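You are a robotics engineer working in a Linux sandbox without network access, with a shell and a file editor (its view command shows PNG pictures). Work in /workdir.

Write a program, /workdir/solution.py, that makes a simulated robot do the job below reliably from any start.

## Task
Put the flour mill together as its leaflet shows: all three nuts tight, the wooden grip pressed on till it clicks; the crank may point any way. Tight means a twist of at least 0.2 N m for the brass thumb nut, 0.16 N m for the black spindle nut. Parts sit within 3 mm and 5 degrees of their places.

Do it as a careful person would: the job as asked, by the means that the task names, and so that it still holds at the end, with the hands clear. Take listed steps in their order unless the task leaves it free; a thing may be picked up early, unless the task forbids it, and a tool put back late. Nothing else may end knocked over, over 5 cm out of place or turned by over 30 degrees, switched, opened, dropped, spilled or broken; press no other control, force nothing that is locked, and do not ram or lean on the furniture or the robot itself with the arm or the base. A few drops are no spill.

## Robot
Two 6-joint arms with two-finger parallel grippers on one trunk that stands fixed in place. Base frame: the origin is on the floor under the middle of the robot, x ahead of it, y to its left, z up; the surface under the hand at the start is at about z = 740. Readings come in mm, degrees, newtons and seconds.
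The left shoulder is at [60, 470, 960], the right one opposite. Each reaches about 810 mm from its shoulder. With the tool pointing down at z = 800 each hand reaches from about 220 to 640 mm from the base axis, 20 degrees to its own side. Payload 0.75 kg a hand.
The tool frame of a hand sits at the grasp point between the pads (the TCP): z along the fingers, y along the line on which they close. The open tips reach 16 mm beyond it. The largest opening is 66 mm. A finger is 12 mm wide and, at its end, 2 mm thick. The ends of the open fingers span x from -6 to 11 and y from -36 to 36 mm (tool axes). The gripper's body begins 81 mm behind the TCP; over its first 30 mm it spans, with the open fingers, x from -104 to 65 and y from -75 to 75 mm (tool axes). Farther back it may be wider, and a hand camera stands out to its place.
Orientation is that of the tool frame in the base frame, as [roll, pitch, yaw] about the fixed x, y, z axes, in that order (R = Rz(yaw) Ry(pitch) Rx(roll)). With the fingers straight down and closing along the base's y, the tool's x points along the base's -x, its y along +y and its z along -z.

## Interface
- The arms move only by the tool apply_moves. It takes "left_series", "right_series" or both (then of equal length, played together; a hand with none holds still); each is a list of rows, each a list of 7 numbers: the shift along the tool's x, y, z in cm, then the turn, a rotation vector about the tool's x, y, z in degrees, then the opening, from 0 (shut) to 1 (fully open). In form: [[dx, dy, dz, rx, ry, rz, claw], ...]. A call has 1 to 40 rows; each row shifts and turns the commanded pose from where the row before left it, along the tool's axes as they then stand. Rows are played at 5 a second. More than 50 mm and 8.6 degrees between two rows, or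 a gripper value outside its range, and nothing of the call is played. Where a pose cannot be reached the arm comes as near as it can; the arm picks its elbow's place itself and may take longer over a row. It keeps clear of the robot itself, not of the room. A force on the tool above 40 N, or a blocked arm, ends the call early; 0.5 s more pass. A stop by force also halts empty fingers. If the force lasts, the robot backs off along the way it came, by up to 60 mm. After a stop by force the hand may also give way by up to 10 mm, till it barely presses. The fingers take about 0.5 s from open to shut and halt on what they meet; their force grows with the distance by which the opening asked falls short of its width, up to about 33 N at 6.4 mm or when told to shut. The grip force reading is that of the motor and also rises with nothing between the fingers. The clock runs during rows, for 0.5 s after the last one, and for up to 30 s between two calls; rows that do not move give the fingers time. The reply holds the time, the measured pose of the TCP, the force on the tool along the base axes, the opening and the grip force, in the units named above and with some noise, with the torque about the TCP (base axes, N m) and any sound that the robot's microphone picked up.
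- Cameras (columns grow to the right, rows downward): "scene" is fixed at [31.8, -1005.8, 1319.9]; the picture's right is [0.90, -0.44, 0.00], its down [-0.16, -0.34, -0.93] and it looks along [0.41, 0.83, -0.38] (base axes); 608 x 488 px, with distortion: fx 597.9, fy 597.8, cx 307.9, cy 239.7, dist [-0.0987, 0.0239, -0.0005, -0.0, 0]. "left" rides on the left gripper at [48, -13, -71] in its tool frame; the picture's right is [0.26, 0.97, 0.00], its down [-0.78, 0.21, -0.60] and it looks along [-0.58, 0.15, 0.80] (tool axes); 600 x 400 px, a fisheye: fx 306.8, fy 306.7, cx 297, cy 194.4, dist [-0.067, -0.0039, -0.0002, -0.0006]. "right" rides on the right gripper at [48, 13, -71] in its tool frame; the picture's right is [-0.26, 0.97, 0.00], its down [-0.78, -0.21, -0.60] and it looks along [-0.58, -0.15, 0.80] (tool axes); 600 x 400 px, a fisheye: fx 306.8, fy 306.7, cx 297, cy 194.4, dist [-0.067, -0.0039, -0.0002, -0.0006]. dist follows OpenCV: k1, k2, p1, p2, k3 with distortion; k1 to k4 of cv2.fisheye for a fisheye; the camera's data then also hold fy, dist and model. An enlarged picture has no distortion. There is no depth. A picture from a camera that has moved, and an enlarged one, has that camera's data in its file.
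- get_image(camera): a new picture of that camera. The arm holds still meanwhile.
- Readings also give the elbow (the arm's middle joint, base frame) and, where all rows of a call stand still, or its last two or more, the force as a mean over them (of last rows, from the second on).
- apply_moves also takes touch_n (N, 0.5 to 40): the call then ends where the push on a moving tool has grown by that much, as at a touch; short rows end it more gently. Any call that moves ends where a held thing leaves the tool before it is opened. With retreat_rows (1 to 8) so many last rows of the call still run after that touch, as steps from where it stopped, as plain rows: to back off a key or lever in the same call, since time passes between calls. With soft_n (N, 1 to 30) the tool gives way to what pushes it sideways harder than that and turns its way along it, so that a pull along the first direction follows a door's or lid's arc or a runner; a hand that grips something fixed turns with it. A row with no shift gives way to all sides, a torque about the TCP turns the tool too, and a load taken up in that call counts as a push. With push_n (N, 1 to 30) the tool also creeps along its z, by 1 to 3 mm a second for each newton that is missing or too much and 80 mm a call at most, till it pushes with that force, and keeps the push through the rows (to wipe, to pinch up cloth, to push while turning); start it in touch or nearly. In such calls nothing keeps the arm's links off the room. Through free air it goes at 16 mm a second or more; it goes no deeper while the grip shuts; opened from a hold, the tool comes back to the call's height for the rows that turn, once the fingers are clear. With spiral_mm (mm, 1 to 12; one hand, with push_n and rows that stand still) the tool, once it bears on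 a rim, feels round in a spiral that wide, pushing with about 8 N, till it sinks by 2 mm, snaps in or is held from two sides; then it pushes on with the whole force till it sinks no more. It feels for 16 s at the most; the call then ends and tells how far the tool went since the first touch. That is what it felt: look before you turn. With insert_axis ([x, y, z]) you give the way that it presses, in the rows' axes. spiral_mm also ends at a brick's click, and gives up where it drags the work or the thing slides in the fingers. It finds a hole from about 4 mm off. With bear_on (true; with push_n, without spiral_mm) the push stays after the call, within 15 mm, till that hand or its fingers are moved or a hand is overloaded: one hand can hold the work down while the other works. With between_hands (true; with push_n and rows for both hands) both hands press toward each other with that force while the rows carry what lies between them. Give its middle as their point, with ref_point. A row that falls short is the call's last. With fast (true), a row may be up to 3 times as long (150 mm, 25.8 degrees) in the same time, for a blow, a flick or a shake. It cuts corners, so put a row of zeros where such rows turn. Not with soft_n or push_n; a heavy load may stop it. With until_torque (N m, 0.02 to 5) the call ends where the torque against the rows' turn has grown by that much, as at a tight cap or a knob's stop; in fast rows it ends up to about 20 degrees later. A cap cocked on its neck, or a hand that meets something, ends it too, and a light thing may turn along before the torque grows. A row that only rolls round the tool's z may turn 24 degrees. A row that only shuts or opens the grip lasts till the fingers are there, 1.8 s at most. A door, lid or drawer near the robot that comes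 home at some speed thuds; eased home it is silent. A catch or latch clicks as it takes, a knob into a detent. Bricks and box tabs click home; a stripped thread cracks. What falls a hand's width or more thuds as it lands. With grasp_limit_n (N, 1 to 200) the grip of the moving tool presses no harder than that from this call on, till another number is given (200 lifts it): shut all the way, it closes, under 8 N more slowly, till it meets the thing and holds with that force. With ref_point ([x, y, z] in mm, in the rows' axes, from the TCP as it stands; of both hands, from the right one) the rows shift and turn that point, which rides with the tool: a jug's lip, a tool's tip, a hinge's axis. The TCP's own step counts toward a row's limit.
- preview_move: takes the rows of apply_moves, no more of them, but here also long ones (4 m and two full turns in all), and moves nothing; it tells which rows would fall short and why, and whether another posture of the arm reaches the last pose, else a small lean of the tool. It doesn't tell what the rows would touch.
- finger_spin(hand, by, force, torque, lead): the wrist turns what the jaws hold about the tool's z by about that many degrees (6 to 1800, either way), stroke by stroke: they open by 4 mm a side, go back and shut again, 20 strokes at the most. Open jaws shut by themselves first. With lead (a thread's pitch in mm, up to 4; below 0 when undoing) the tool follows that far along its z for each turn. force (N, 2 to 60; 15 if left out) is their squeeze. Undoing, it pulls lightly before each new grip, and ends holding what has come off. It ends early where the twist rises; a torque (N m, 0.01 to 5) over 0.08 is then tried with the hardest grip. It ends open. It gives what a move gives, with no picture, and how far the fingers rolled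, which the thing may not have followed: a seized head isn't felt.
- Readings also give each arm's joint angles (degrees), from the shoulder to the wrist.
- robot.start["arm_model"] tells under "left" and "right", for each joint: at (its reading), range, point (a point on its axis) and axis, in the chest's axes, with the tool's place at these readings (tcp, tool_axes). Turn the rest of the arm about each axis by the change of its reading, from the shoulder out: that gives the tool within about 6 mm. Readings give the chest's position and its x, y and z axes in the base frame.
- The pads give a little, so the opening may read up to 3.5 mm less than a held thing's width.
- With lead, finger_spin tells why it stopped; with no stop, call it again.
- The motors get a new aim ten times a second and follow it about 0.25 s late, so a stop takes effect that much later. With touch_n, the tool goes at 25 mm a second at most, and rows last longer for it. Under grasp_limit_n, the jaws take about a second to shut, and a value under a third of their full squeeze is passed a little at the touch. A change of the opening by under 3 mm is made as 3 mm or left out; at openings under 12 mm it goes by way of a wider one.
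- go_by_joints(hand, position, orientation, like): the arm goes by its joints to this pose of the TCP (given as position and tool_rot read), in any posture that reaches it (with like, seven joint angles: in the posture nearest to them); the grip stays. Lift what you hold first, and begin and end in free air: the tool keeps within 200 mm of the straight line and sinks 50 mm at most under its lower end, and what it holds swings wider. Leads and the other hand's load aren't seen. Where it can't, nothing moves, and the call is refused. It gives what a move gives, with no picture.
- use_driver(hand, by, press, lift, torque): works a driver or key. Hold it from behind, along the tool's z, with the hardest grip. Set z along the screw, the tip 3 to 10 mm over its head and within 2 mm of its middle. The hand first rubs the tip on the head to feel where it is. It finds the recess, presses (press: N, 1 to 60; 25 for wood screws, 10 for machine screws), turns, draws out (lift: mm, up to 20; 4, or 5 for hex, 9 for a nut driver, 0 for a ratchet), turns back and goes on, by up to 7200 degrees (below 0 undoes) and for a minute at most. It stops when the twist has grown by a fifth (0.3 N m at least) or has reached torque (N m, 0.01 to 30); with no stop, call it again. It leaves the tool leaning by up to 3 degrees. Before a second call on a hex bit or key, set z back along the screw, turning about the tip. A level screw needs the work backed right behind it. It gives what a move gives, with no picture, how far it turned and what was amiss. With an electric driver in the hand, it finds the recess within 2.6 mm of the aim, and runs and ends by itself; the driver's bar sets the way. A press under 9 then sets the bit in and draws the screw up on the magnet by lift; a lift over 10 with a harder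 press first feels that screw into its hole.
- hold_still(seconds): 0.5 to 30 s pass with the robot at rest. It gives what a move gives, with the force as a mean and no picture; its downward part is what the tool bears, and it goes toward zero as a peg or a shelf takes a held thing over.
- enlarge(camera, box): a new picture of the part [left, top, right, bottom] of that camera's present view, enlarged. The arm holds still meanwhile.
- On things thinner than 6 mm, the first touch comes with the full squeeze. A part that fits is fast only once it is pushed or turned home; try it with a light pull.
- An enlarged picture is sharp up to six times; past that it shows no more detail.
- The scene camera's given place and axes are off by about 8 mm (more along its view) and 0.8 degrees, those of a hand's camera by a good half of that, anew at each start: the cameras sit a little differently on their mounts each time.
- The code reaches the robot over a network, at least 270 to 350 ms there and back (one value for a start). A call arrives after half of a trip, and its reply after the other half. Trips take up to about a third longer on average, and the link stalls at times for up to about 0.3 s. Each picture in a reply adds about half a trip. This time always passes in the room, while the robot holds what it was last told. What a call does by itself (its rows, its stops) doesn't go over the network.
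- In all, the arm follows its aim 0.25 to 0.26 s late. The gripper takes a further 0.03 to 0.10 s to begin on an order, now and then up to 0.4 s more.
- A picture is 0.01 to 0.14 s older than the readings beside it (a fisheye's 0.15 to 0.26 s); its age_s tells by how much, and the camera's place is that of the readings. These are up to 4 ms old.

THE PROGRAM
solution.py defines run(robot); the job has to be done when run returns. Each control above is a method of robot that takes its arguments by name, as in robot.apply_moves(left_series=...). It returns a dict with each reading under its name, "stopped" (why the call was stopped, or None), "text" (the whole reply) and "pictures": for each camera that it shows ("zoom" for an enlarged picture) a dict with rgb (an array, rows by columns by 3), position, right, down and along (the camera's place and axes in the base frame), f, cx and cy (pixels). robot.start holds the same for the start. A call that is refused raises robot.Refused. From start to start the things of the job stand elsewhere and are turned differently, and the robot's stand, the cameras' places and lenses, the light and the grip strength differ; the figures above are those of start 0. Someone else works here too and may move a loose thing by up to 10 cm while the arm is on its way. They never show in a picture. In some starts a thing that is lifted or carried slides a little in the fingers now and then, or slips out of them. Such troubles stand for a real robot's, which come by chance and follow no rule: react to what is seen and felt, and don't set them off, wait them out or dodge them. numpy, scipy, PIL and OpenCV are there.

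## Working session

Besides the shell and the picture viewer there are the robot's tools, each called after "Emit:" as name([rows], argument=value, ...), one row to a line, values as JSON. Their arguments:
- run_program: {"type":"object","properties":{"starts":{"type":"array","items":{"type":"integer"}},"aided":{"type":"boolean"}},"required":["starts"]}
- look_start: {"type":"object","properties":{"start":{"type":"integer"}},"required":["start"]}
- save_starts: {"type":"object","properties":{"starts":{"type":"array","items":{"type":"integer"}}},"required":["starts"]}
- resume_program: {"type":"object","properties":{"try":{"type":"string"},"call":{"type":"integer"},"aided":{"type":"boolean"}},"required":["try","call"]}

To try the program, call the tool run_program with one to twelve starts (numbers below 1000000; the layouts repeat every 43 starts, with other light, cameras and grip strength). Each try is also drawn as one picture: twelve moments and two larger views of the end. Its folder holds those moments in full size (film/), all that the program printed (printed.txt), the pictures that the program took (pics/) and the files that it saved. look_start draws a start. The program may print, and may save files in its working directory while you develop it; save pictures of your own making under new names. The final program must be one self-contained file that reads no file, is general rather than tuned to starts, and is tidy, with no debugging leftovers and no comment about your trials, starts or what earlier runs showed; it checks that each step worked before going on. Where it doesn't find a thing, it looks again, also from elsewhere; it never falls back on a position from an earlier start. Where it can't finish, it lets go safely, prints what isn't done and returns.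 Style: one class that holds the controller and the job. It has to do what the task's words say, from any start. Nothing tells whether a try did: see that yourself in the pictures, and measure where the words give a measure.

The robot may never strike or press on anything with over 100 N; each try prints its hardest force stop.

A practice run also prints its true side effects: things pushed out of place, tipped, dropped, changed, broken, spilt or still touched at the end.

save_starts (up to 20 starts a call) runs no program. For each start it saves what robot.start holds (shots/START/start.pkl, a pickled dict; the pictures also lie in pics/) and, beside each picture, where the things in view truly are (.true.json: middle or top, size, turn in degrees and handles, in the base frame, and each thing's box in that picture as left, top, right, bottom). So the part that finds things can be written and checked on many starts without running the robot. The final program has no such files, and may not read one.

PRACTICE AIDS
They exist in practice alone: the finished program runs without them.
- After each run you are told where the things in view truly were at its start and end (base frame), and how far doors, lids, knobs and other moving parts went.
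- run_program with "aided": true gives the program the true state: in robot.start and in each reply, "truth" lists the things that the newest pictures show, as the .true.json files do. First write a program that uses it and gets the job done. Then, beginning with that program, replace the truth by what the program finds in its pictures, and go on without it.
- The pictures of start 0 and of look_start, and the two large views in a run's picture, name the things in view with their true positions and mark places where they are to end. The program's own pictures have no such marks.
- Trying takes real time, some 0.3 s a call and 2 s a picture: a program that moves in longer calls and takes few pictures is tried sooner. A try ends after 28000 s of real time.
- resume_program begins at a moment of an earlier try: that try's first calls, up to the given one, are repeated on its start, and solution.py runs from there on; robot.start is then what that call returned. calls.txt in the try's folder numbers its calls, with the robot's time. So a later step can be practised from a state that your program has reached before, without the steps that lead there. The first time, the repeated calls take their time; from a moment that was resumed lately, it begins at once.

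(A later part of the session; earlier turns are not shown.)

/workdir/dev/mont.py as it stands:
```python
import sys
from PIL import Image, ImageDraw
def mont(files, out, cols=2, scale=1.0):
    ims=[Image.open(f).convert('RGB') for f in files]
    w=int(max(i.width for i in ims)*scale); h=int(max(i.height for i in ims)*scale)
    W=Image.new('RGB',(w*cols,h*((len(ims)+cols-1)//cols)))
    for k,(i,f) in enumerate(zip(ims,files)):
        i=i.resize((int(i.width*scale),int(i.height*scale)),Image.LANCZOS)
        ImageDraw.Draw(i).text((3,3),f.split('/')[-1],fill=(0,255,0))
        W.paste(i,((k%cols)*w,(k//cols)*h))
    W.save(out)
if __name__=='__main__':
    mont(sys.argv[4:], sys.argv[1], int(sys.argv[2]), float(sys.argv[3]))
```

```bash
cd /workdir; cat src/e_core.py src/c_pictures.py
```

```text
class Setback(Exception):
    """A step did not work out."""


class MillAssembler:
    """Keeps a Kalman filter over arms, cameras and parts, and puts the mill together by it."""

    def __init__(self, robot):
        self.robot, self.reply = robot, robot.start
        self.items, self.covariance, self.places = {}, np.zeros((0, 0)), {}
        self.seated, self.fallen, self.phantoms, self.done, self.clicked = set(), set(), [], [], False
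        self.arms = {hand: make_arm(robot.start, hand) for hand in HANDS}
        self.lenses = {camera: make_view(picture, camera + " camera") for camera, picture in robot.start["pictures"].items()}
        self.enter("scene camera", None, camera_pose(robot.start["pictures"]["scene"]), [8] * 3 + [0.7] * 3)
        for hand, arm in self.arms.items():
            self.enter(hand, None, None, FLAWS)
            self.enter(hand + " camera", hand, arm.mount, [4.5] * 3 + [0.4] * 3)
            self.enter(hand + " fingers", hand, np.eye(4), [0.2] * 3 + [0.1] * 3)
        self.note(robot.start)

    # ------------------------------------------------------------ what is where

    def enter(self, name, parent, pose, spread):
        """Starts afresh what is known of an item: its pose on its parent and the deviations of that."""
        if name in self.items:
            slots = self.items[name].slots
        else:
            slots = len(self.covariance) + np.arange(len(spread))
            self.covariance = np.pad(self.covariance, (0, len(spread)))
        self.items[name] = Record(parent=parent, pose=pose, slots=slots, lost=False)
        self.covariance[slots] = self.covariance[:, slots] = 0
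        self.loosen(name, spread)

    def loosen(self, name, spread):
        slots = self.items[name].slots
        self.covariance[slots, slots] += np.square(spread)

    def locate(self, name):
        """An item's pose in the base frame, and the twist that each unknown of the filter gives it."""
        item, twist = self.items[name], np.zeros((6, len(self.covariance)))
        if name in HANDS:
            arm = self.arms[name]
            pose = nudge(arm.read, arm.effects @ arm.flaws)
            twist[:, item.slots] = lever(np.eye(3), pose[:3, 3]) @ arm.effects
            return pose, twist
        parent, twist = self.locate(item.parent) if item.parent else (np.eye(4), twist)
        pose = parent @ item.pose
        twist[:, item.slots] += lever(parent[:3, :3], pose[:3, 3])
        return pose, twist

    def pose(self, name):
        return self.locate(name)[0]

    def lose(self, name):
        """Notes that a part is no longer where it was last seen."""
        self.enter(name, None, self.pose(name), [0] * 6)
        self.items[name].lost = True
        self.seated.discard(name)

    def known(self, name):
        return name is None or name in self.items and not self.items[name].lost and self.known(self.items[name].parent)

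    def parts(self):
        return [name for name in PARTS if self.known(name)]

    def model(self, name):
        if name in PARTS:
            return SHAPES[PARTS[name].kind]
        return fingers(round(self.arms[self.items[name].parent].width, 1))

    # ------------------------------------------------------------ seeing

    def shoot(self, camera, points=None, least=150):
        """A new picture, enlarged round these points of the base frame if any are given."""
        if points is None:
            picture = self.robot.get_image(camera=camera)["pictures"][camera]
        else:
            whole = self.lenses[camera]
            size = np.array(whole.rgb.shape[1::-1])
            pixels = project(whole, carry(inv(self.pose(camera + " camera")), points)).clip(0, size)
            half = np.clip((np.ptp(pixels, axis=0).max() + 30) / 2, least / 2, 160)
            middle = ((pixels.min(0) + pixels.max(0)) / 2).clip(half, size - half)
            box = [int(edge) for edge in (*(middle - half), *(middle + half))]
            picture = self.robot.enlarge(camera=camera, box=box)["pictures"]["zoom"]
        if camera in HANDS:
            self.track(camera, camera_pose(picture) @ inv(self.arms[camera].mount))
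        return make_view(picture, camera + " camera")

    def screens(self, view, but):
        """All that may hide something in a view, as (shape, pose in the camera's frame, margin)."""
        into = inv(self.pose(view.camera))
        things = [(self.model(name), into @ self.pose(name), -0.3) for name in self.parts() if name != but]
        for hand in HANDS:
            if view.camera != hand + " camera":
                things.append((gripper(round(self.arms[hand].width)), into @ self.pose(hand), 1.0))
            elif but != hand + " fingers":
                things.append((self.model(hand + " fingers"), into @ self.pose(hand), 1.0))
        return things

    def fit(self, view, name, jolt=0):
        """Fits an item to a picture as far as the filter, and a jolt, allow; also tells how its unknowns nudge the item."""
        (camera, camera_twist), (pose, twist) = self.locate(view.camera), self.locate(name)
        effects = inv(lever(camera[:3, :3], pose[:3, 3])) @ (twist - camera_twist)
        own = effects[:, self.items[name].slots] * jolt
        return align(view, self.model(name), inv(camera) @ pose, self.screens(view, name),
                     effects @ self.covariance @ effects.T + own @ own.T), effects

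    def match(self, view, name, jolt=None):
        """Fits an item to a picture and, if its edges are there, learns from it; tells whether they were.

        A jolt is how far the item may have moved since it was last seen; it counts only if it fits much better.
        """
        (fit, effects), least = self.fit(view, name), PARTS[name].least if name in PARTS else 0.5
        if not fit or name == "body" and fit.count < 60:
            return False
        if jolt is not None and merit(fit) < 0.75:
            wide = self.fit(view, name, jolt)[0]
            if wide.score >= least and merit(wide) > merit(fit) + 0.06 and wide.count > (400 if name == "body" else 70):
                self.loosen(name, jolt)
                fit = wide
        if fit.score >= least:
            gain = self.covariance @ effects.T @ inv(fit.basis).T
            self.covariance -= gain @ (np.eye(6) - fit.covariance) @ gain.T
            change = gain @ fit.unknowns
            for key, item in self.items.items():
                if key in HANDS:
                    self.arms[key].flaws += change[item.slots]
                else:
                    item.pose = nudge(item.pose, change[item.slots])
        return fit.score >= least

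    def jolt(self, name):
        """How far a part may move unseen: a little in the fingers, more on the table, not at all on the mill."""
        parent = self.items[name].parent
        return [7, 1, 7, 4, 12, 4] if parent in HANDS else None if parent else self.on_table(name, self.pose(name), 8, 0.5, 8)

    def on_table(self, name, pose, shift, height, turn):
        """The deviations of a loose part's pose; one that has fallen may lie askew."""
        tilt = 0.05 + 0.3 * turn * (PARTS[name].kind in self.fallen)
        return [shift, shift, height, tilt, tilt, turn * bool(PARTS[name].period or 30 < lean(pose) < 150)]

    def look(self, camera, name, framed=(), also=(), spots=()):
        """Takes a picture, enlarged round what shows of a part, of the framed ones and round some points.

        Matches all these parts and the ones given also; tells whether the first, which alone may have moved, was seen.
        """
        lens, into = self.lenses[camera], inv(self.pose(camera + " camera"))
        points = [carry(self.pose(key), visible(lens, self.model(key), into @ self.pose(key), self.screens(lens, key), 2)[0])
                  for key in (name, *framed)]
        if not sum(map(len, points)):
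            return False
        view = self.shoot(camera, np.vstack([*points, *spots]), 100)
        seen = self.match(view, name, None if self.items[name].parent == other(camera) else self.jolt(name))
        for key in dict.fromkeys([*framed, *also]):
            self.match(view, key)
        return seen

    # ------------------------------------------------------------ moving

    def track(self, hand, read):
        arm, drift = self.arms[hand], self.items[hand].slots[DRIFT]
        moved = gap(read, arm.read)
        kept = np.exp(-norm(moved[:3]) / 150 - norm(moved[3:]) / 40 - 0.005)
        arm.flaws[DRIFT] *= kept
        self.covariance[drift] *= kept
        self.covariance[:, drift] *= kept
        self.covariance[drift, drift] += (1 - kept ** 2) * FLAWS[DRIFT] ** 2
        arm.read, arm.joints = read, inverse(arm, read, arm.joints, 0 * FLAWS)
        arm.effects = forward(arm, arm.joints)[1]

    def note(self, reply):
        self.reply = reply
        self.clicked |= any(sound in str(reply.get("heard")) for sound in ("snap", "click"))
        for hand, arm in self.arms.items():
            arm.joints, arm.width = np.array(reply[hand + "_joint angles"])[MOTORS], reply[hand + "_width"]
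            self.track(hand, reading(reply, hand))

    def play(self, paths, rest=1, contact=False, **options):
        """Leads each hand through its poses, a row each, with the play of the joints taken up beforehand.

        In contact, what an arm falls short by is kept as its strain; the next move in free air lets that go.
        """
        series, plans = {}, {}
        for hand, poses in paths.items():
            arm = self.arms[hand]
            joints, slack, rows = arm.joints, arm.slack, []
            aim = joints + slack + arm.strain
            for number, pose in enumerate(poses, 1):
                ahead = inverse(arm, pose, joints, arm.flaws)
                joints, slack = ahead, np.clip(slack + 5 * (ahead - joints), -PLAY, PLAY)
                former, aim = aim, joints + slack + arm.strain * (1 if contact else 1 - number / len(poses))
                rows.append(gap(inv(forward(arm, former + SAG)[0]) @ forward(arm, aim + SAG)[0], np.eye(4)))
            series[hand], plans[hand] = np.array(rows), (arm.joints, aim, slack)
        pieces = np.ceil(np.max([np.maximum(norm(rows[:, :3], axis=1) / 48, norm(rows[:, 3:], axis=1) / 8.4)
                                 for rows in series.values()], 0)).astype(int).clip(1)
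        series = {hand: np.vstack([np.repeat(rows / pieces[:, None], pieces, 0), np.zeros((rest, 6))]) / [10, 10, 10, 1, 1, 1]
                  for hand, rows in series.items()}
        for first in range(0, pieces.sum() + rest, 40):
            self.note(self.robot.apply_moves(**options, **{
                hand + "_series": [[*row, self.arms[hand].opening / 66] for row in rows[first:first + 40].tolist()]
                for hand, rows in series.items()}))
            upset = self.reply["stopped"] or "out of reach" in self.reply["text"]
            if upset:
                break
        for hand, (before, aim, slack) in plans.items():
            arm = self.arms[hand]
            lag = 0 * aim if upset else aim - arm.joints
            sliding = (abs(slack) == PLAY) & (abs(arm.joints - before) > 0.3) & (not upset)
            arm.slack = np.where(sliding, slack, lag.clip(-PLAY, PLAY))
            arm.strain = (lag - arm.slack) * contact
            jacobian = arm.effects[:, :6]
            way = jacobian[:3] @ (aim - before)
            overshoot = min(way @ jacobian[:3] @ arm.strain, 0) * way / (way @ way + 1e-9)
            arm.strain -= np.linalg.lstsq(jacobian, np.r_[overshoot, 0, 0, 0], rcond=1e-3)[0]
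        return not upset

    def route(self, hand, waypoints, pace):
        """Poses a row apart through the waypoints, easing in and out and kept within reach."""
        arm, corners = self.arms[hand], [self.pose(hand), *waypoints]
        marks = [0]
        for start, goal in zip(corners, waypoints):
            turn = 10 * norm(gap(blend(arm, start, goal, 0.1, 0), start)[3:])
            marks.append(marks[-1] + max(norm(gap(goal, start)[:3]) / pace, turn / 6.5, 1e-6))
        share, poses = np.linspace(0, 1, int(1.25 * marks[-1]) + 3)[1:], []
        for mark in marks[-1] * (share - np.sin(2 * np.pi * share) / (4 * np.pi) * min(1, 5 / (marks[-1] + 3))):
            leg = min(np.searchsorted(marks, mark), len(waypoints)) - 1
            start, goal, part = corners[leg], corners[leg + 1], (mark - marks[leg]) / (marks[leg + 1] - marks[leg])
            pose = blend(arm, start, goal, part, (start + part * (goal - start))[:3, 3])
            for _ in range(3):
                sideways = flat(0, 0, 0, outward(arm, pose))[:3, 1]
                pose = nudge(pose, np.r_[0, 0, 0, 0.8 * sideways * max(wrist_state(arm, pose)[0] - 3, 0)])
            inward = (arm.shoulder - carry(pose, -WRIST * Z)) * [1, 1, 0]
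            pose[:3, 3] += inward / norm(inward) * max(overreach(arm, pose) - 4, 0)
            poses.append(pose)
        return poses

    def move(self, goals, pace=30.0, **options):
        paths = {hand: self.route(hand, waypoints, pace) for hand, waypoints in goals.items()}
        count = max(map(len, paths.values()))
        return self.play({hand: [poses[int(np.ceil((k + 1) * len(poses) / count)) - 1] for k in range(count)]
                          for hand, poses in paths.items()}, **options)

    def squeeze(self, **openings):
        """Sets the opening of one hand or both, in mm."""
        for hand, opening in openings.items():
            self.arms[hand].opening = float(np.clip(opening, 0, 66))
        self.note(self.robot.apply_moves(**{hand + "_series": [[0] * 6 + [self.arms[hand].opening / 66]] * 2 for hand in openings}))
# ---------------------------------------------------------------- pictures

BLURS = (1.5, 2, 3, 4, 6, 8, 12)
SCATTER = np.vstack([np.zeros(6), np.random.default_rng(0).normal(size=(4000, 6))])


def camera_pose(picture):
    pose = np.eye(4)
    pose[:3, :3] = Rotation.from_matrix(np.c_[picture["right"], picture["down"], picture["along"]]).as_matrix()
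    pose[:3, 3] = picture["position"]
    return pose


def make_view(picture, camera):
    return Record(camera=camera, rgb=np.asarray(picture["rgb"], np.float32), blurred={}, grains={},
                  f=np.array([picture["f"], picture.get("fy", picture["f"])], np.float32),
                  centre=np.array([picture["cx"], picture["cy"]], np.float32),
                  model=picture.get("model"), dist=np.array(picture.get("dist", ()), np.float32))


def project(view, points):
    """Pixels of points given in the camera's frame."""
    x, y, z = points[..., 0], points[..., 1], points[..., 2]
    if view.model == "fisheye":
        off = np.hypot(x, y) + 1e-6
        angle = np.arctan2(off, z)
        scale = angle / off * (1 + angle ** 2 * np.polyval(view.dist[::-1], angle ** 2))
    else:
        scale = 1 / np.maximum(z, 1e-2)
        if view.model:
            square = np.minimum((x * x + y * y) * scale * scale, 1)
            scale = scale * (1 + square * (view.dist[0] + square * view.dist[1]))
    return points[..., :2] * scale[..., None] * view.f + view.centre


def inside(view, pixels, border):
    height, width = view.rgb.shape[:2]
    u, v = pixels[..., 0], pixels[..., 1]
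    within = (u > border) & (v > border) & (u < width - 1 - border) & (v < height - 1 - border)
    if view.model == "fisheye":
        within &= np.hypot(u - view.centre[0], v - view.centre[1]) < 0.95 * view.f[0]
    return within


def read(image, pixels):
    pixels = pixels.astype(np.float32).reshape(len(pixels), -1, 2)
    return cv2.remap(image, pixels, None, cv2.INTER_LINEAR, borderMode=cv2.BORDER_REPLICATE)


def normals(view, pose, points, tangents):
    pixels = project(view, carry(pose, points))
    along = project(view, carry(pose, points + 0.5 * tangents)) - pixels
    step = norm(along, axis=-1)
    return pixels, along[..., ::-1] * [1, -1] / (step[..., None] + 1e-9), step


def visible(view, model, pose, others, spacing=4.0):
    """Edge samples in plain sight; others are (shape, pose, margin), all poses in the camera's frame."""
    points, tangents = outline(model, inv(pose)[:3, 3])
    pixels, _, step = normals(view, pose, points, tangents)
    step = np.where(inside(view, pixels, 4) & (carry(pose, points)[:, 2] > 5), np.minimum(step, spacing), 0)
    keep = np.diff(np.floor(np.cumsum(step) / spacing), prepend=0) > 0
    points, tangents = points[keep], tangents[keep]
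    for other, place, margin in [(model, pose, -0.3), *others]:
        into = inv(place)
        keep = ~hidden(other, carry(into @ pose, points), into[:3, 3], margin)
        points, tangents = points[keep], tangents[keep]
    return points, tangents


def blurred(view, blur):
    if blur not in view.blurred:
        view.blurred[blur] = cv2.GaussianBlur(view.rgb, (0, 0), blur)
    return view.blurred[blur]


def grain(view, blur):
    """Edge directions as (cos, sin) of the double angle, near unit length on any clear edge."""
    if blur not in view.grains:
        image = np.log(blurred(view, blur) + 25)
        dx, dy = (cv2.Sobel(image, -1, *order, scale=blur / 8) for order in ((1, 0), (0, 1)))
        xx, yy, xy = (dx * dx).sum(-1), (dy * dy).sum(-1), (dx * dy).sum(-1)
        view.grains[blur] = np.dstack([xx - yy, 2 * xy]) / (xx + yy + 0.035 ** 2)[..., None]
    return view.grains[blur]


def agreement(view, poses, points, tangents, blur):
    """For each of many poses, how well the picture's edges run along the samples (1 at best)."""
    field, scores = grain(view, blur), []
    points, ahead = points.astype(np.float32), (points + tangents).astype(np.float32)
    for first in range(0, len(poses), 1000):
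        batch = np.asarray(poses[first:first + 1000], np.float32)
        turn, shift = batch[:, :3, :3].transpose(0, 2, 1), batch[:, None, :3, 3]
        pixels = project(view, points @ turn + shift)
        along = project(view, ahead @ turn + shift) - pixels
        seen = read(field, pixels)
        u, v = along[..., 0], along[..., 1]
        score = (seen[..., 0] * (v * v - u * u) - 2 * seen[..., 1] * u * v) / (u * u + v * v + 1e-9)
        scores.append((score * inside(view, pixels, 1)).mean(1))
    return np.concatenate(scores)


def nearest_edges(view, pixels, normal, reach):
    """Offsets along the normals to the likeliest edge within reach, and how clear each is (0 to 1)."""
    blur = max(1, round(reach / 5))
    across = np.arange(-reach - blur, reach + blur + 0.01, blur / 2)
    grid = (pixels[:, None, None] + across[:, None, None] * normal[:, None, None]
            + np.arange(-3, 4, 1.5)[:, None] * (normal[:, ::-1] * [1, -1])[:, None, None])
    profile = read(blurred(view, blur), grid).reshape(len(pixels), len(across), -1, 3).mean(2)
    slope = norm(profile[:, 2:] - profile[:, :-2], axis=-1)
    clear = slope / (slope + 1.5 + 0.02 * profile[:, 1:-1].mean(-1))
    peak = (slope[:, 1:-1] >= slope[:, :-2]) & (slope[:, 1:-1] > slope[:, 2:])
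    worth = peak * clear[:, 1:-1] ** 2 * np.exp(-0.5 * (across[2:-2] / reach * 1.2) ** 2)
    row, best = np.arange(len(pixels)), worth.argmax(1) + 1
    before, top, after = slope[row, best - 1], slope[row, best], slope[row, best + 1]
    between = (0.5 * (before - after) / (before - 2 * top + after - 1e-9)).clip(-1, 1)
    return across[best + 1] + between * blur / 2, np.where(worth.max(1) > 0, clear[row, best], 0)


def slopes(view, pose, points, tangents):
    """The samples' pixels and normals, and how far a nudge of the pose moves each along its normal."""
    pixels, normal, _ = normals(view, pose, points, tangents)
    spots = carry(pose, points)
    pull = np.array([((project(view, spots + 0.1 * axis) - pixels) * normal).sum(-1) for axis in np.eye(3)]).T / 0.1
    return pixels, normal, np.c_[pull, np.radians(np.cross(spots - pose[:3, 3], pull))]


def peaks(scores, places, count, apart):
    """Indices of the best scores whose places lie some way apart."""
    order, found = np.argsort(-scores)[:3000], []
    while len(order) and len(found) < count:
        found.append(order[0])
        order = order[norm(places[order] - places[order[0]], axis=1) > apart]
    return found


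def align(view, model, pose, others, covariance):
    """Fits a shape to the picture's edges, round a pose in the camera's frame whose nudge has this covariance.

    The nudge is basis @ unknowns, where the unknowns had unit variance and now have the covariance given back.
    """
    points, tangents = visible(view, model, pose, others)
    if len(points) < 12:
        return None
    basis = np.linalg.cholesky(covariance + np.diag([0.03] * 3 + [0.01] * 3) ** 2)
    effects = slopes(view, pose, points, tangents)[2] @ basis
    powers, axes = np.linalg.eigh(effects.T @ effects / len(points))
    basis, spans = basis @ axes, np.sqrt(np.maximum(powers, 1e-9))
    few = slice(None, None, len(points) // 100 + 1)
    blurs = [blur for blur in BLURS if np.prod(2 * np.floor(3 * spans / blur + 0.3) + 1) > 2000]
    blurs = BLURS[:len(blurs) + 1][::-1]
    pool = SCATTER * np.minimum(1.3, 3 * spans / blurs[0])
    for blur in (blurs[0], *blurs):
        scores = agreement(view, nudges(pose, pool @ basis.T), points[few], tangents[few], blur) - 0.006 * (pool ** 2).sum(1)
        seeds = pool[peaks(scores, pool * spans, 12, 1.5 * blur)]
        pool = (seeds[:, None] + SCATTER[:120] * np.minimum(0.7, 0.6 * blur / spans)).reshape(-1, 6)
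    fits = [refine(view, model, pose, others, basis, seed, 8) for seed in seeds[:3]]
    best = max(fits, key=merit)
    return max([best] + [refine(view, model, pose, others, basis, best.unknowns, reach) for reach in (8, 24)], key=merit)


def merit(fit):
    return fit.score - 0.006 * fit.unknowns @ fit.unknowns


def refine(view, model, pose, others, basis, unknowns, reach):
    scale = view.f[0] / norm(pose[:3, 3])
    finest, noise = max(2.0, 0.55 * scale), np.hypot(0.5, 0.12 * scale)
    for number, reach in enumerate(np.geomspace(max(reach, 1.5 * finest), finest, 5)):
        placed = nudge(pose, basis @ unknowns)
        if number in (0, 3):
            points, tangents = visible(view, model, placed, others)
        if len(points) < 12:
            return Record(score=0.0, count=0, unknowns=unknowns, basis=basis, covariance=np.eye(6), pose=placed)
        pixels, normal, rows = slopes(view, placed, points, tangents)
        offsets, clear = nearest_edges(view, pixels, normal, reach)
        rows, change = rows @ basis, np.zeros(6)
        for width in np.array([0.7, 0.5, 0.4, 0.4]) * reach:
            weights = (clear / noise / (1 + ((offsets - rows @ change) / width) ** 2)) ** 2 / max(1, len(points) / 80)
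            information = np.eye(6) + rows.T @ (weights[:, None] * rows)
            change = np.linalg.solve(information, rows.T @ (weights * offsets) - unknowns)
        unknowns = unknowns + change
    placed = nudge(pose, basis @ unknowns)
    score = agreement(view, [placed], points, tangents, 1.5 if scale < 4 else 2)[0]
    return Record(score=score, count=len(points), unknowns=unknowns, basis=basis, covariance=inv(information), pose=placed)


def sweep(view, model, rest, period, camera, allowed, others):
    """Likely poses of a shape anywhere in an enlarged picture that allowed(spots) permits, the best first.

    The shape lies as the pose rest has it, but for a level shift and a turn that repeats every period degrees.
    """
    eye, into, level = camera[:3, 3], inv(camera), rest[2, 3]
    height, width = view.rgb.shape[:2]

    def ground(pixels):
        rays = np.c_[(pixels - view.centre) / view.f, np.ones(len(pixels))] @ camera[:3, :3].T
        return eye + rays * ((level - eye[2]) / np.minimum(rays[:, 2], -0.05))[:, None]

    def polished(pose):
        points, tangents = visible(view, model, into @ pose, others, 7)
        share = len(points) / max(len(visible(view, model, into @ pose, [], 7)[0]), 1)
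        if len(points) < 8:
            return 0, pose
        for size in (blur, blur / 2):
            batch = nudges(pose, SCATTER[:150] * [size / scale, size / scale, 2, 0.5, 0.5, 50 * size / radius * bool(period)])
            score = agreement(view, into @ batch, points, tangents, max(size / 2, 1.5))
            pose = batch[score.argmax()]
        return score.max() * share ** 0.3, pose

    middle = ground(np.array([[width / 2, height / 2]]))[0]
    scale = view.f[0] / norm(middle - eye)
    radius = scale * norm(carry(rest, skeleton(model))[:, :2], axis=1).max()
    blur = min(BLURS[1:], key=lambda size: abs(np.log(size * 13 / radius)))
    spots = ground(np.mgrid[0:width:1.3 * blur, 0:height:1.3 * blur].reshape(2, -1).T)
    spots = spots[allowed(spots)]
    poses, scores = [np.zeros((0, 4, 4))], [[]]
    for turn in np.arange(0, period or 1, np.degrees(1.5 * blur / radius)) if len(spots) else ():
        points, tangents = visible(view, model, into @ flat(*middle[:2], 0, bearing(middle - eye) + turn) @ rest, [])
        few = slice(None, None, len(points) // 70 + 1)
        batch = nudges(rest, np.c_[spots[:, :2], 0 * spots, bearing((spots - eye).T) + turn])
        score = agreement(view, into @ batch, points[few], tangents[few], blur)
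        best = np.argsort(-score)[:600 if period < 90 else 100]
        poses.append(batch[best])
        scores.append(score[best])
    poses = np.concatenate(poses)
    places = np.c_[poses[:, :2, 3], poses[:, :2, 1] * (30 if period > 90 else 0)]
    found = [polished(pose) for pose in poses[peaks(np.concatenate(scores), places, 30, 8)]]
    return [pose for score, pose in sorted(found, key=lambda pair: -pair[0]) if score > 0.25]
```

```bash
cd /workdir; cat src/f_1_plan.py; ls runs/052_start26/pics | awk -F_ '$1>=800 && $1<=925' | grep png | tr '\n' ' '
```

```text
    # ------------------------------------------------------------ planning

    def bones(self, name):
        return carry(self.pose(name), BONES[PARTS[name].kind])

    def obstacles(self, near, but=()):
        """The parts round a point, as their points in the base frame and their solids."""
        names = [name for name in self.parts() if name not in but and self.items[name].parent not in HANDS
                 and norm(self.bones(name)[:, :2] - near[:2], axis=1).min() < 200]
        return Record(points=np.vstack([np.zeros((1, 3)), *map(self.bones, names)]),
                      solids=[(self.model(name), inv(self.pose(name))) for name in names])

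    def choose(self, hand, options, width, obstacles, floor):
        """The cheapest of (cost, tool poses, tag) once reach and clearance are counted in, as (cost, tag)."""
        arm, model, best = self.arms[hand], gripper(round(width)), (np.inf, None)
        corners = np.vstack([solid.corners for solid in model.solids])
        ground = np.select([corners[:, 2] > -40, np.arange(len(corners)) < 32], [np.inf, 6], -5)

        def awkward(pose):
            swing, (straight, roll) = abs(wrap(facing(pose) - outward(arm, pose))), wrist_state(arm, pose)
            return (swing * (0.03 + 0.001 * (180 - lean(pose))) + 5 * max(abs(roll) - 150, swing - 160, 0)
                    + max(overreach(arm, pose) + 15, 0) ** 2 / 25 + max(straight + 5, 0) ** 2 / 3
                    + 3 * max(-np.sign(arm.shoulder[1]) * pose[1, 3] - 90, 0))

        def cramped(pose):
            """A cost for each finger and one for the rest of the hand."""
            spots, points = carry(pose, corners), carry(inv(pose), obstacles.points)
            gaps = np.min([spots[:, 2] - floor + ground, (spots[:, ::2] - PLATFORM).max(1) + 2,
                           *(distance(solid, carry(into, spots), True) for solid, into in obstacles.solids)], 0)
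            rooms = np.array([min(distance(shape(solids=solids), points).min(), own.min())
                              for solids, own in zip((model.solids[:1], model.solids[1:2], model.solids[2:]), np.split(gaps, [16, 32]))])
            return 0.15 * (12 - rooms).clip(0) ** 2 + 30 * (2.5 - rooms).clip(0)

        for cost, poses, tag in sorted(((cost + max(map(awkward, poses)), poses, tag) for cost, poses, tag in options),
                                       key=lambda option: option[0]):
            if cost >= best[0]:
                break
            worst = 0
            for pose in poses:
                worst = np.maximum(worst, cramped(pose))
                if cost + worst.sum() >= best[0]:
                    break
            else:
                best = cost + worst.sum(), tag
        return best

    def seat(self, name, yaw, out=0.0):
        """Where a part belongs, turned by yaw, or that far out along its way."""
        part = PARTS[name]
        return self.pose(part.on) @ flat(*(part.seat + out * part.way), yaw)

    def plan_place(self, name, hand, grasp):
        """The best yaw of the seat for this grasp, and how far above the seat the fingers have to let go."""
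        part = PARTS[name]
        options = [(0.4 * drop, [self.seat(name, yaw, out) @ grasp for out in (drop, drop + 20, drop + 45, part.gates[0] + 8)
                                 if out <= part.gates[0] + 8], (yaw, drop))
                   for yaw in np.arange(0, 360, part.keyed or 10) for drop in range(0, part.drop + 1, 4)]
        return self.choose(hand, options, part.width + 6, self.obstacles(self.pose("body")[:3, 3], [name]), self.pose("body")[2, 3])

    def plan_pick(self, name):
        """The hand, and the tool's pose in the part's frame, that suit both the picking and the placing best."""
        part, pose, plans = PARTS[name], self.pose(name), []
        obstacles = self.obstacles(pose[:3, 3], [name])
        for hand in HANDS:
            for tilt in part.tilts:
                for yaw in part.yaws:
                    grasp = pointing(part.spot + rise(tilt) * Z, yaw, tilt) @ frame(-PAD)
                    turns = [flat(0, 0, 0, turn) @ grasp for turn in np.arange(0, 360, 10 if part.width > 50 else part.period or 10)]
                    cost, turned_grasp = self.choose(hand, [(0.35 * tilt, [pose @ turn], turn) for turn in turns],
                                                     min(part.width + 20, 66), obstacles, self.bones(name)[:, 2].min())
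                    plans.append((cost, hand, turned_grasp))
        best = (np.inf, None, None)
        for cost, hand, grasp in sorted(plans, key=lambda plan: plan[0]):
            if cost < best[0]:
                best = min(best, (cost + self.plan_place(name, hand, grasp)[0], hand, grasp), key=lambda plan: plan[0])
        return best

    def plan_lay(self, name, hand, grasp, leans):
        """The cost and pose for laying a part down on the free strip of the table, tipped by the first of two angles if that can be."""
        part, shoulder, options = PARTS[name], self.arms[hand].shoulder, []
        sites = [np.array([x, np.copysign(y, shoulder[1]), TABLE]) for x, y in SITES]
        obstacles = self.obstacles(sites[0], [name])
        for (rank, site), tipped, swing in product(enumerate(sites), leans, range(-180, 180, 30)):
            place = flat(0, 0, 0, bearing(site - shoulder) + swing) @ resting(part.kind, tipped)
            place = flat(*site - carry(place @ grasp, PAD) * [1, 1, 0]) @ place
            if (lean(place @ grasp) > 119 and (tipped % 180 == 0 or abs(swing) == 90)
                    and norm(obstacles.points[:, :2] - site[:2], axis=1).min() > 70):
                options.append((150 * (tipped != leans[0]) + 3 * rank, [place @ grasp], place))
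        return self.choose(hand, options, part.width + 8, obstacles, TABLE)

    def plan_turn(self, name):
        """The cost, hand and grasp that bring a fallen part a step nearer to upright, and the pose to lay it down in."""
        part, pose, bones, plans = PARTS[name], self.pose(name), BONES[PARTS[name].kind], [(np.inf, None, None, None)]
        step = np.argmin(np.abs(np.array(part.rests) - lean(pose)))
        tipped, obstacles = part.rests[step], self.obstacles(pose[:3, 3], [name])
        turns = ([(flat(0, 0, 0, turn), 0) for turn in range(0, 360, 15)] if tipped == 180 else
                 [(flat(0, 0, 0, bearing(-pose[2]) + roll), abs(roll)) for roll in (0, -12, 12, -25, 25)])
        for hand, tilt, way, y, low in product(HANDS, np.arange(tipped - 60, min(tipped + 46, 181), 15), (1, -1),
                                               {part.spot[1], -part.spot[1]}, [part.spot[2], *np.arange(20, part.spot[2] - 10, 20)]):
            z = low + rise(tilt)
            spot = min(abs(y) + part.width / 2 - 11, 0), y, z if tilt <= 90 else bones[:, 2].max() + 2.5 - z
            grasp = pointing(spot, 90 - 90 * way, way * tilt) @ frame(-PAD)
            if distance(gripper(part.width + 8), carry(inv(grasp), bones)).min() > 0:
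                tools = [(0.3 * abs(tipped - tilt) + 2 * roll, flat(0, 0, 0.2 * roll) @ pose @ turn @ grasp, turn) for turn, roll in turns]
                cost, (tool, turn) = self.choose(hand, [(cost, [tool], (tool, turn)) for cost, tool, turn in tools],
                                                 min(part.width + 20, 66), obstacles, self.bones(name)[:, 2].min())
                if cost < min(plan[0] for plan in plans):
                    more, place = self.plan_lay(name, hand, grasp, part.rests[step - 1:step + 1])
                    if place is not None:
                        plans.append((cost + more, hand, inv(pose) @ tool, place @ inv(turn)))
        return min(plans, key=lambda plan: plan[0])

    def flight(self, hand, goal):
        """Waypoints that take a hand and its load to a goal, over all that stands on the way."""
        arm, start = self.arms[hand], self.pose(hand)
        load = carry(self.items[arm.held].pose, BONES[PARTS[arm.held].kind]) if arm.held else np.zeros((0, 3))
        load = np.vstack([load, [0, 0, 16]])
        hang = max(-(load @ pose[2, :3]).min() for pose in (start, goal))
        span = max(norm((load @ pose[:2, :3].T), axis=1).max() for pose in (start, goal))
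        share = np.linspace(0, 1, int(norm(gap(goal, start)[:2]) / 30) + 2)
        spots = start[:3, 3] + share[:, None] * (goal - start)[:3, 3]
        tops = np.vstack([self.bones(name) for name in self.parts() if name != arm.held] + [np.zeros(3)])
        aside, lowest = norm(tops[:, :2] - spots[:, None, :2], axis=2), TABLE + (45 if arm.held else 106)
        needs = (tops[:, 2] - 1.2 * np.maximum(aside - max(span + 45, 110), 0)).max(1).clip(lowest) + hang + 20
        spots[:, 2] = np.maximum(spots[:, 2], needs)
        for k in range(1, len(spots) - 1):
            spots[k, 2] = max(spots[k, 2], min(spots[:k, 2].max(), spots[k:, 2].max()))
        return [blend(arm, start, goal, part, spot) for part, spot in zip(share, spots)] + [goal]

    def travel(self, hand, goal, also=None):
        """Takes a hand to a goal while the other may go to its own."""
        goals = {hand: goal} if also is None else {hand: goal, other(hand): also}
        if not self.move({hand: self.flight(hand, goal) for hand, goal in goals.items()}):
            self.check_hold(hand)
            if self.reply["stopped"]:
                raise Setback("the way was blocked")

    def post(self, hand):
        """Where an idle hand waits, with its camera on the mill."""
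        centre, arm = self.pose("body")[:3, 3], self.arms[hand]
        return viewpoint(arm, centre + 150 * Z, bearing(centre - arm.shoulder), 30, 310)
800_zoom.png 802_zoom.png 809_zoom.png 810_zoom.png 813_zoom.png 814_zoom.png 816_zoom.png 817_zoom.png 826_zoom.png 833_zoom.png 834_zoom.png 837_zoom.png 838_zoom.png 839_zoom.png 840_zoom.png 841_zoom.png 842_zoom.png 844_zoom.png 846_zoom.png 847_zoom.png 848_zoom.png 849_zoom.png 850_zoom.png 851_zoom.png 853_zoom.png 856_zoom.png 857_zoom.png 858_zoom.png 859_zoom.png 861_zoom.png 863_zoom.png 868_zoom.png 870_zoom.png 879_zoom.png 881_zoom.png 886_zoom.png 889_zoom.png 898_zoom.png 900_zoom.png 906_zoom.png 907_zoom.png 909_zoom.png 910_zoom.png 912_zoom.png 913_zoom.png 916_zoom.png 923_zoom.png 924_zoom.png 
```

```bash
cd /workdir; P=runs/052_start26/pics; python3 dev/mont.py /tmp/m1.png 6 0.42 $(for n in 813 814 816 817 826 833 834 837 838 839 840 841 842 844 846 847 848 849 850 851 853 856 857 858 859 861 863 868 870 879; do echo $P/${n}_zoom.png; done)
```

```text
(no output)
```

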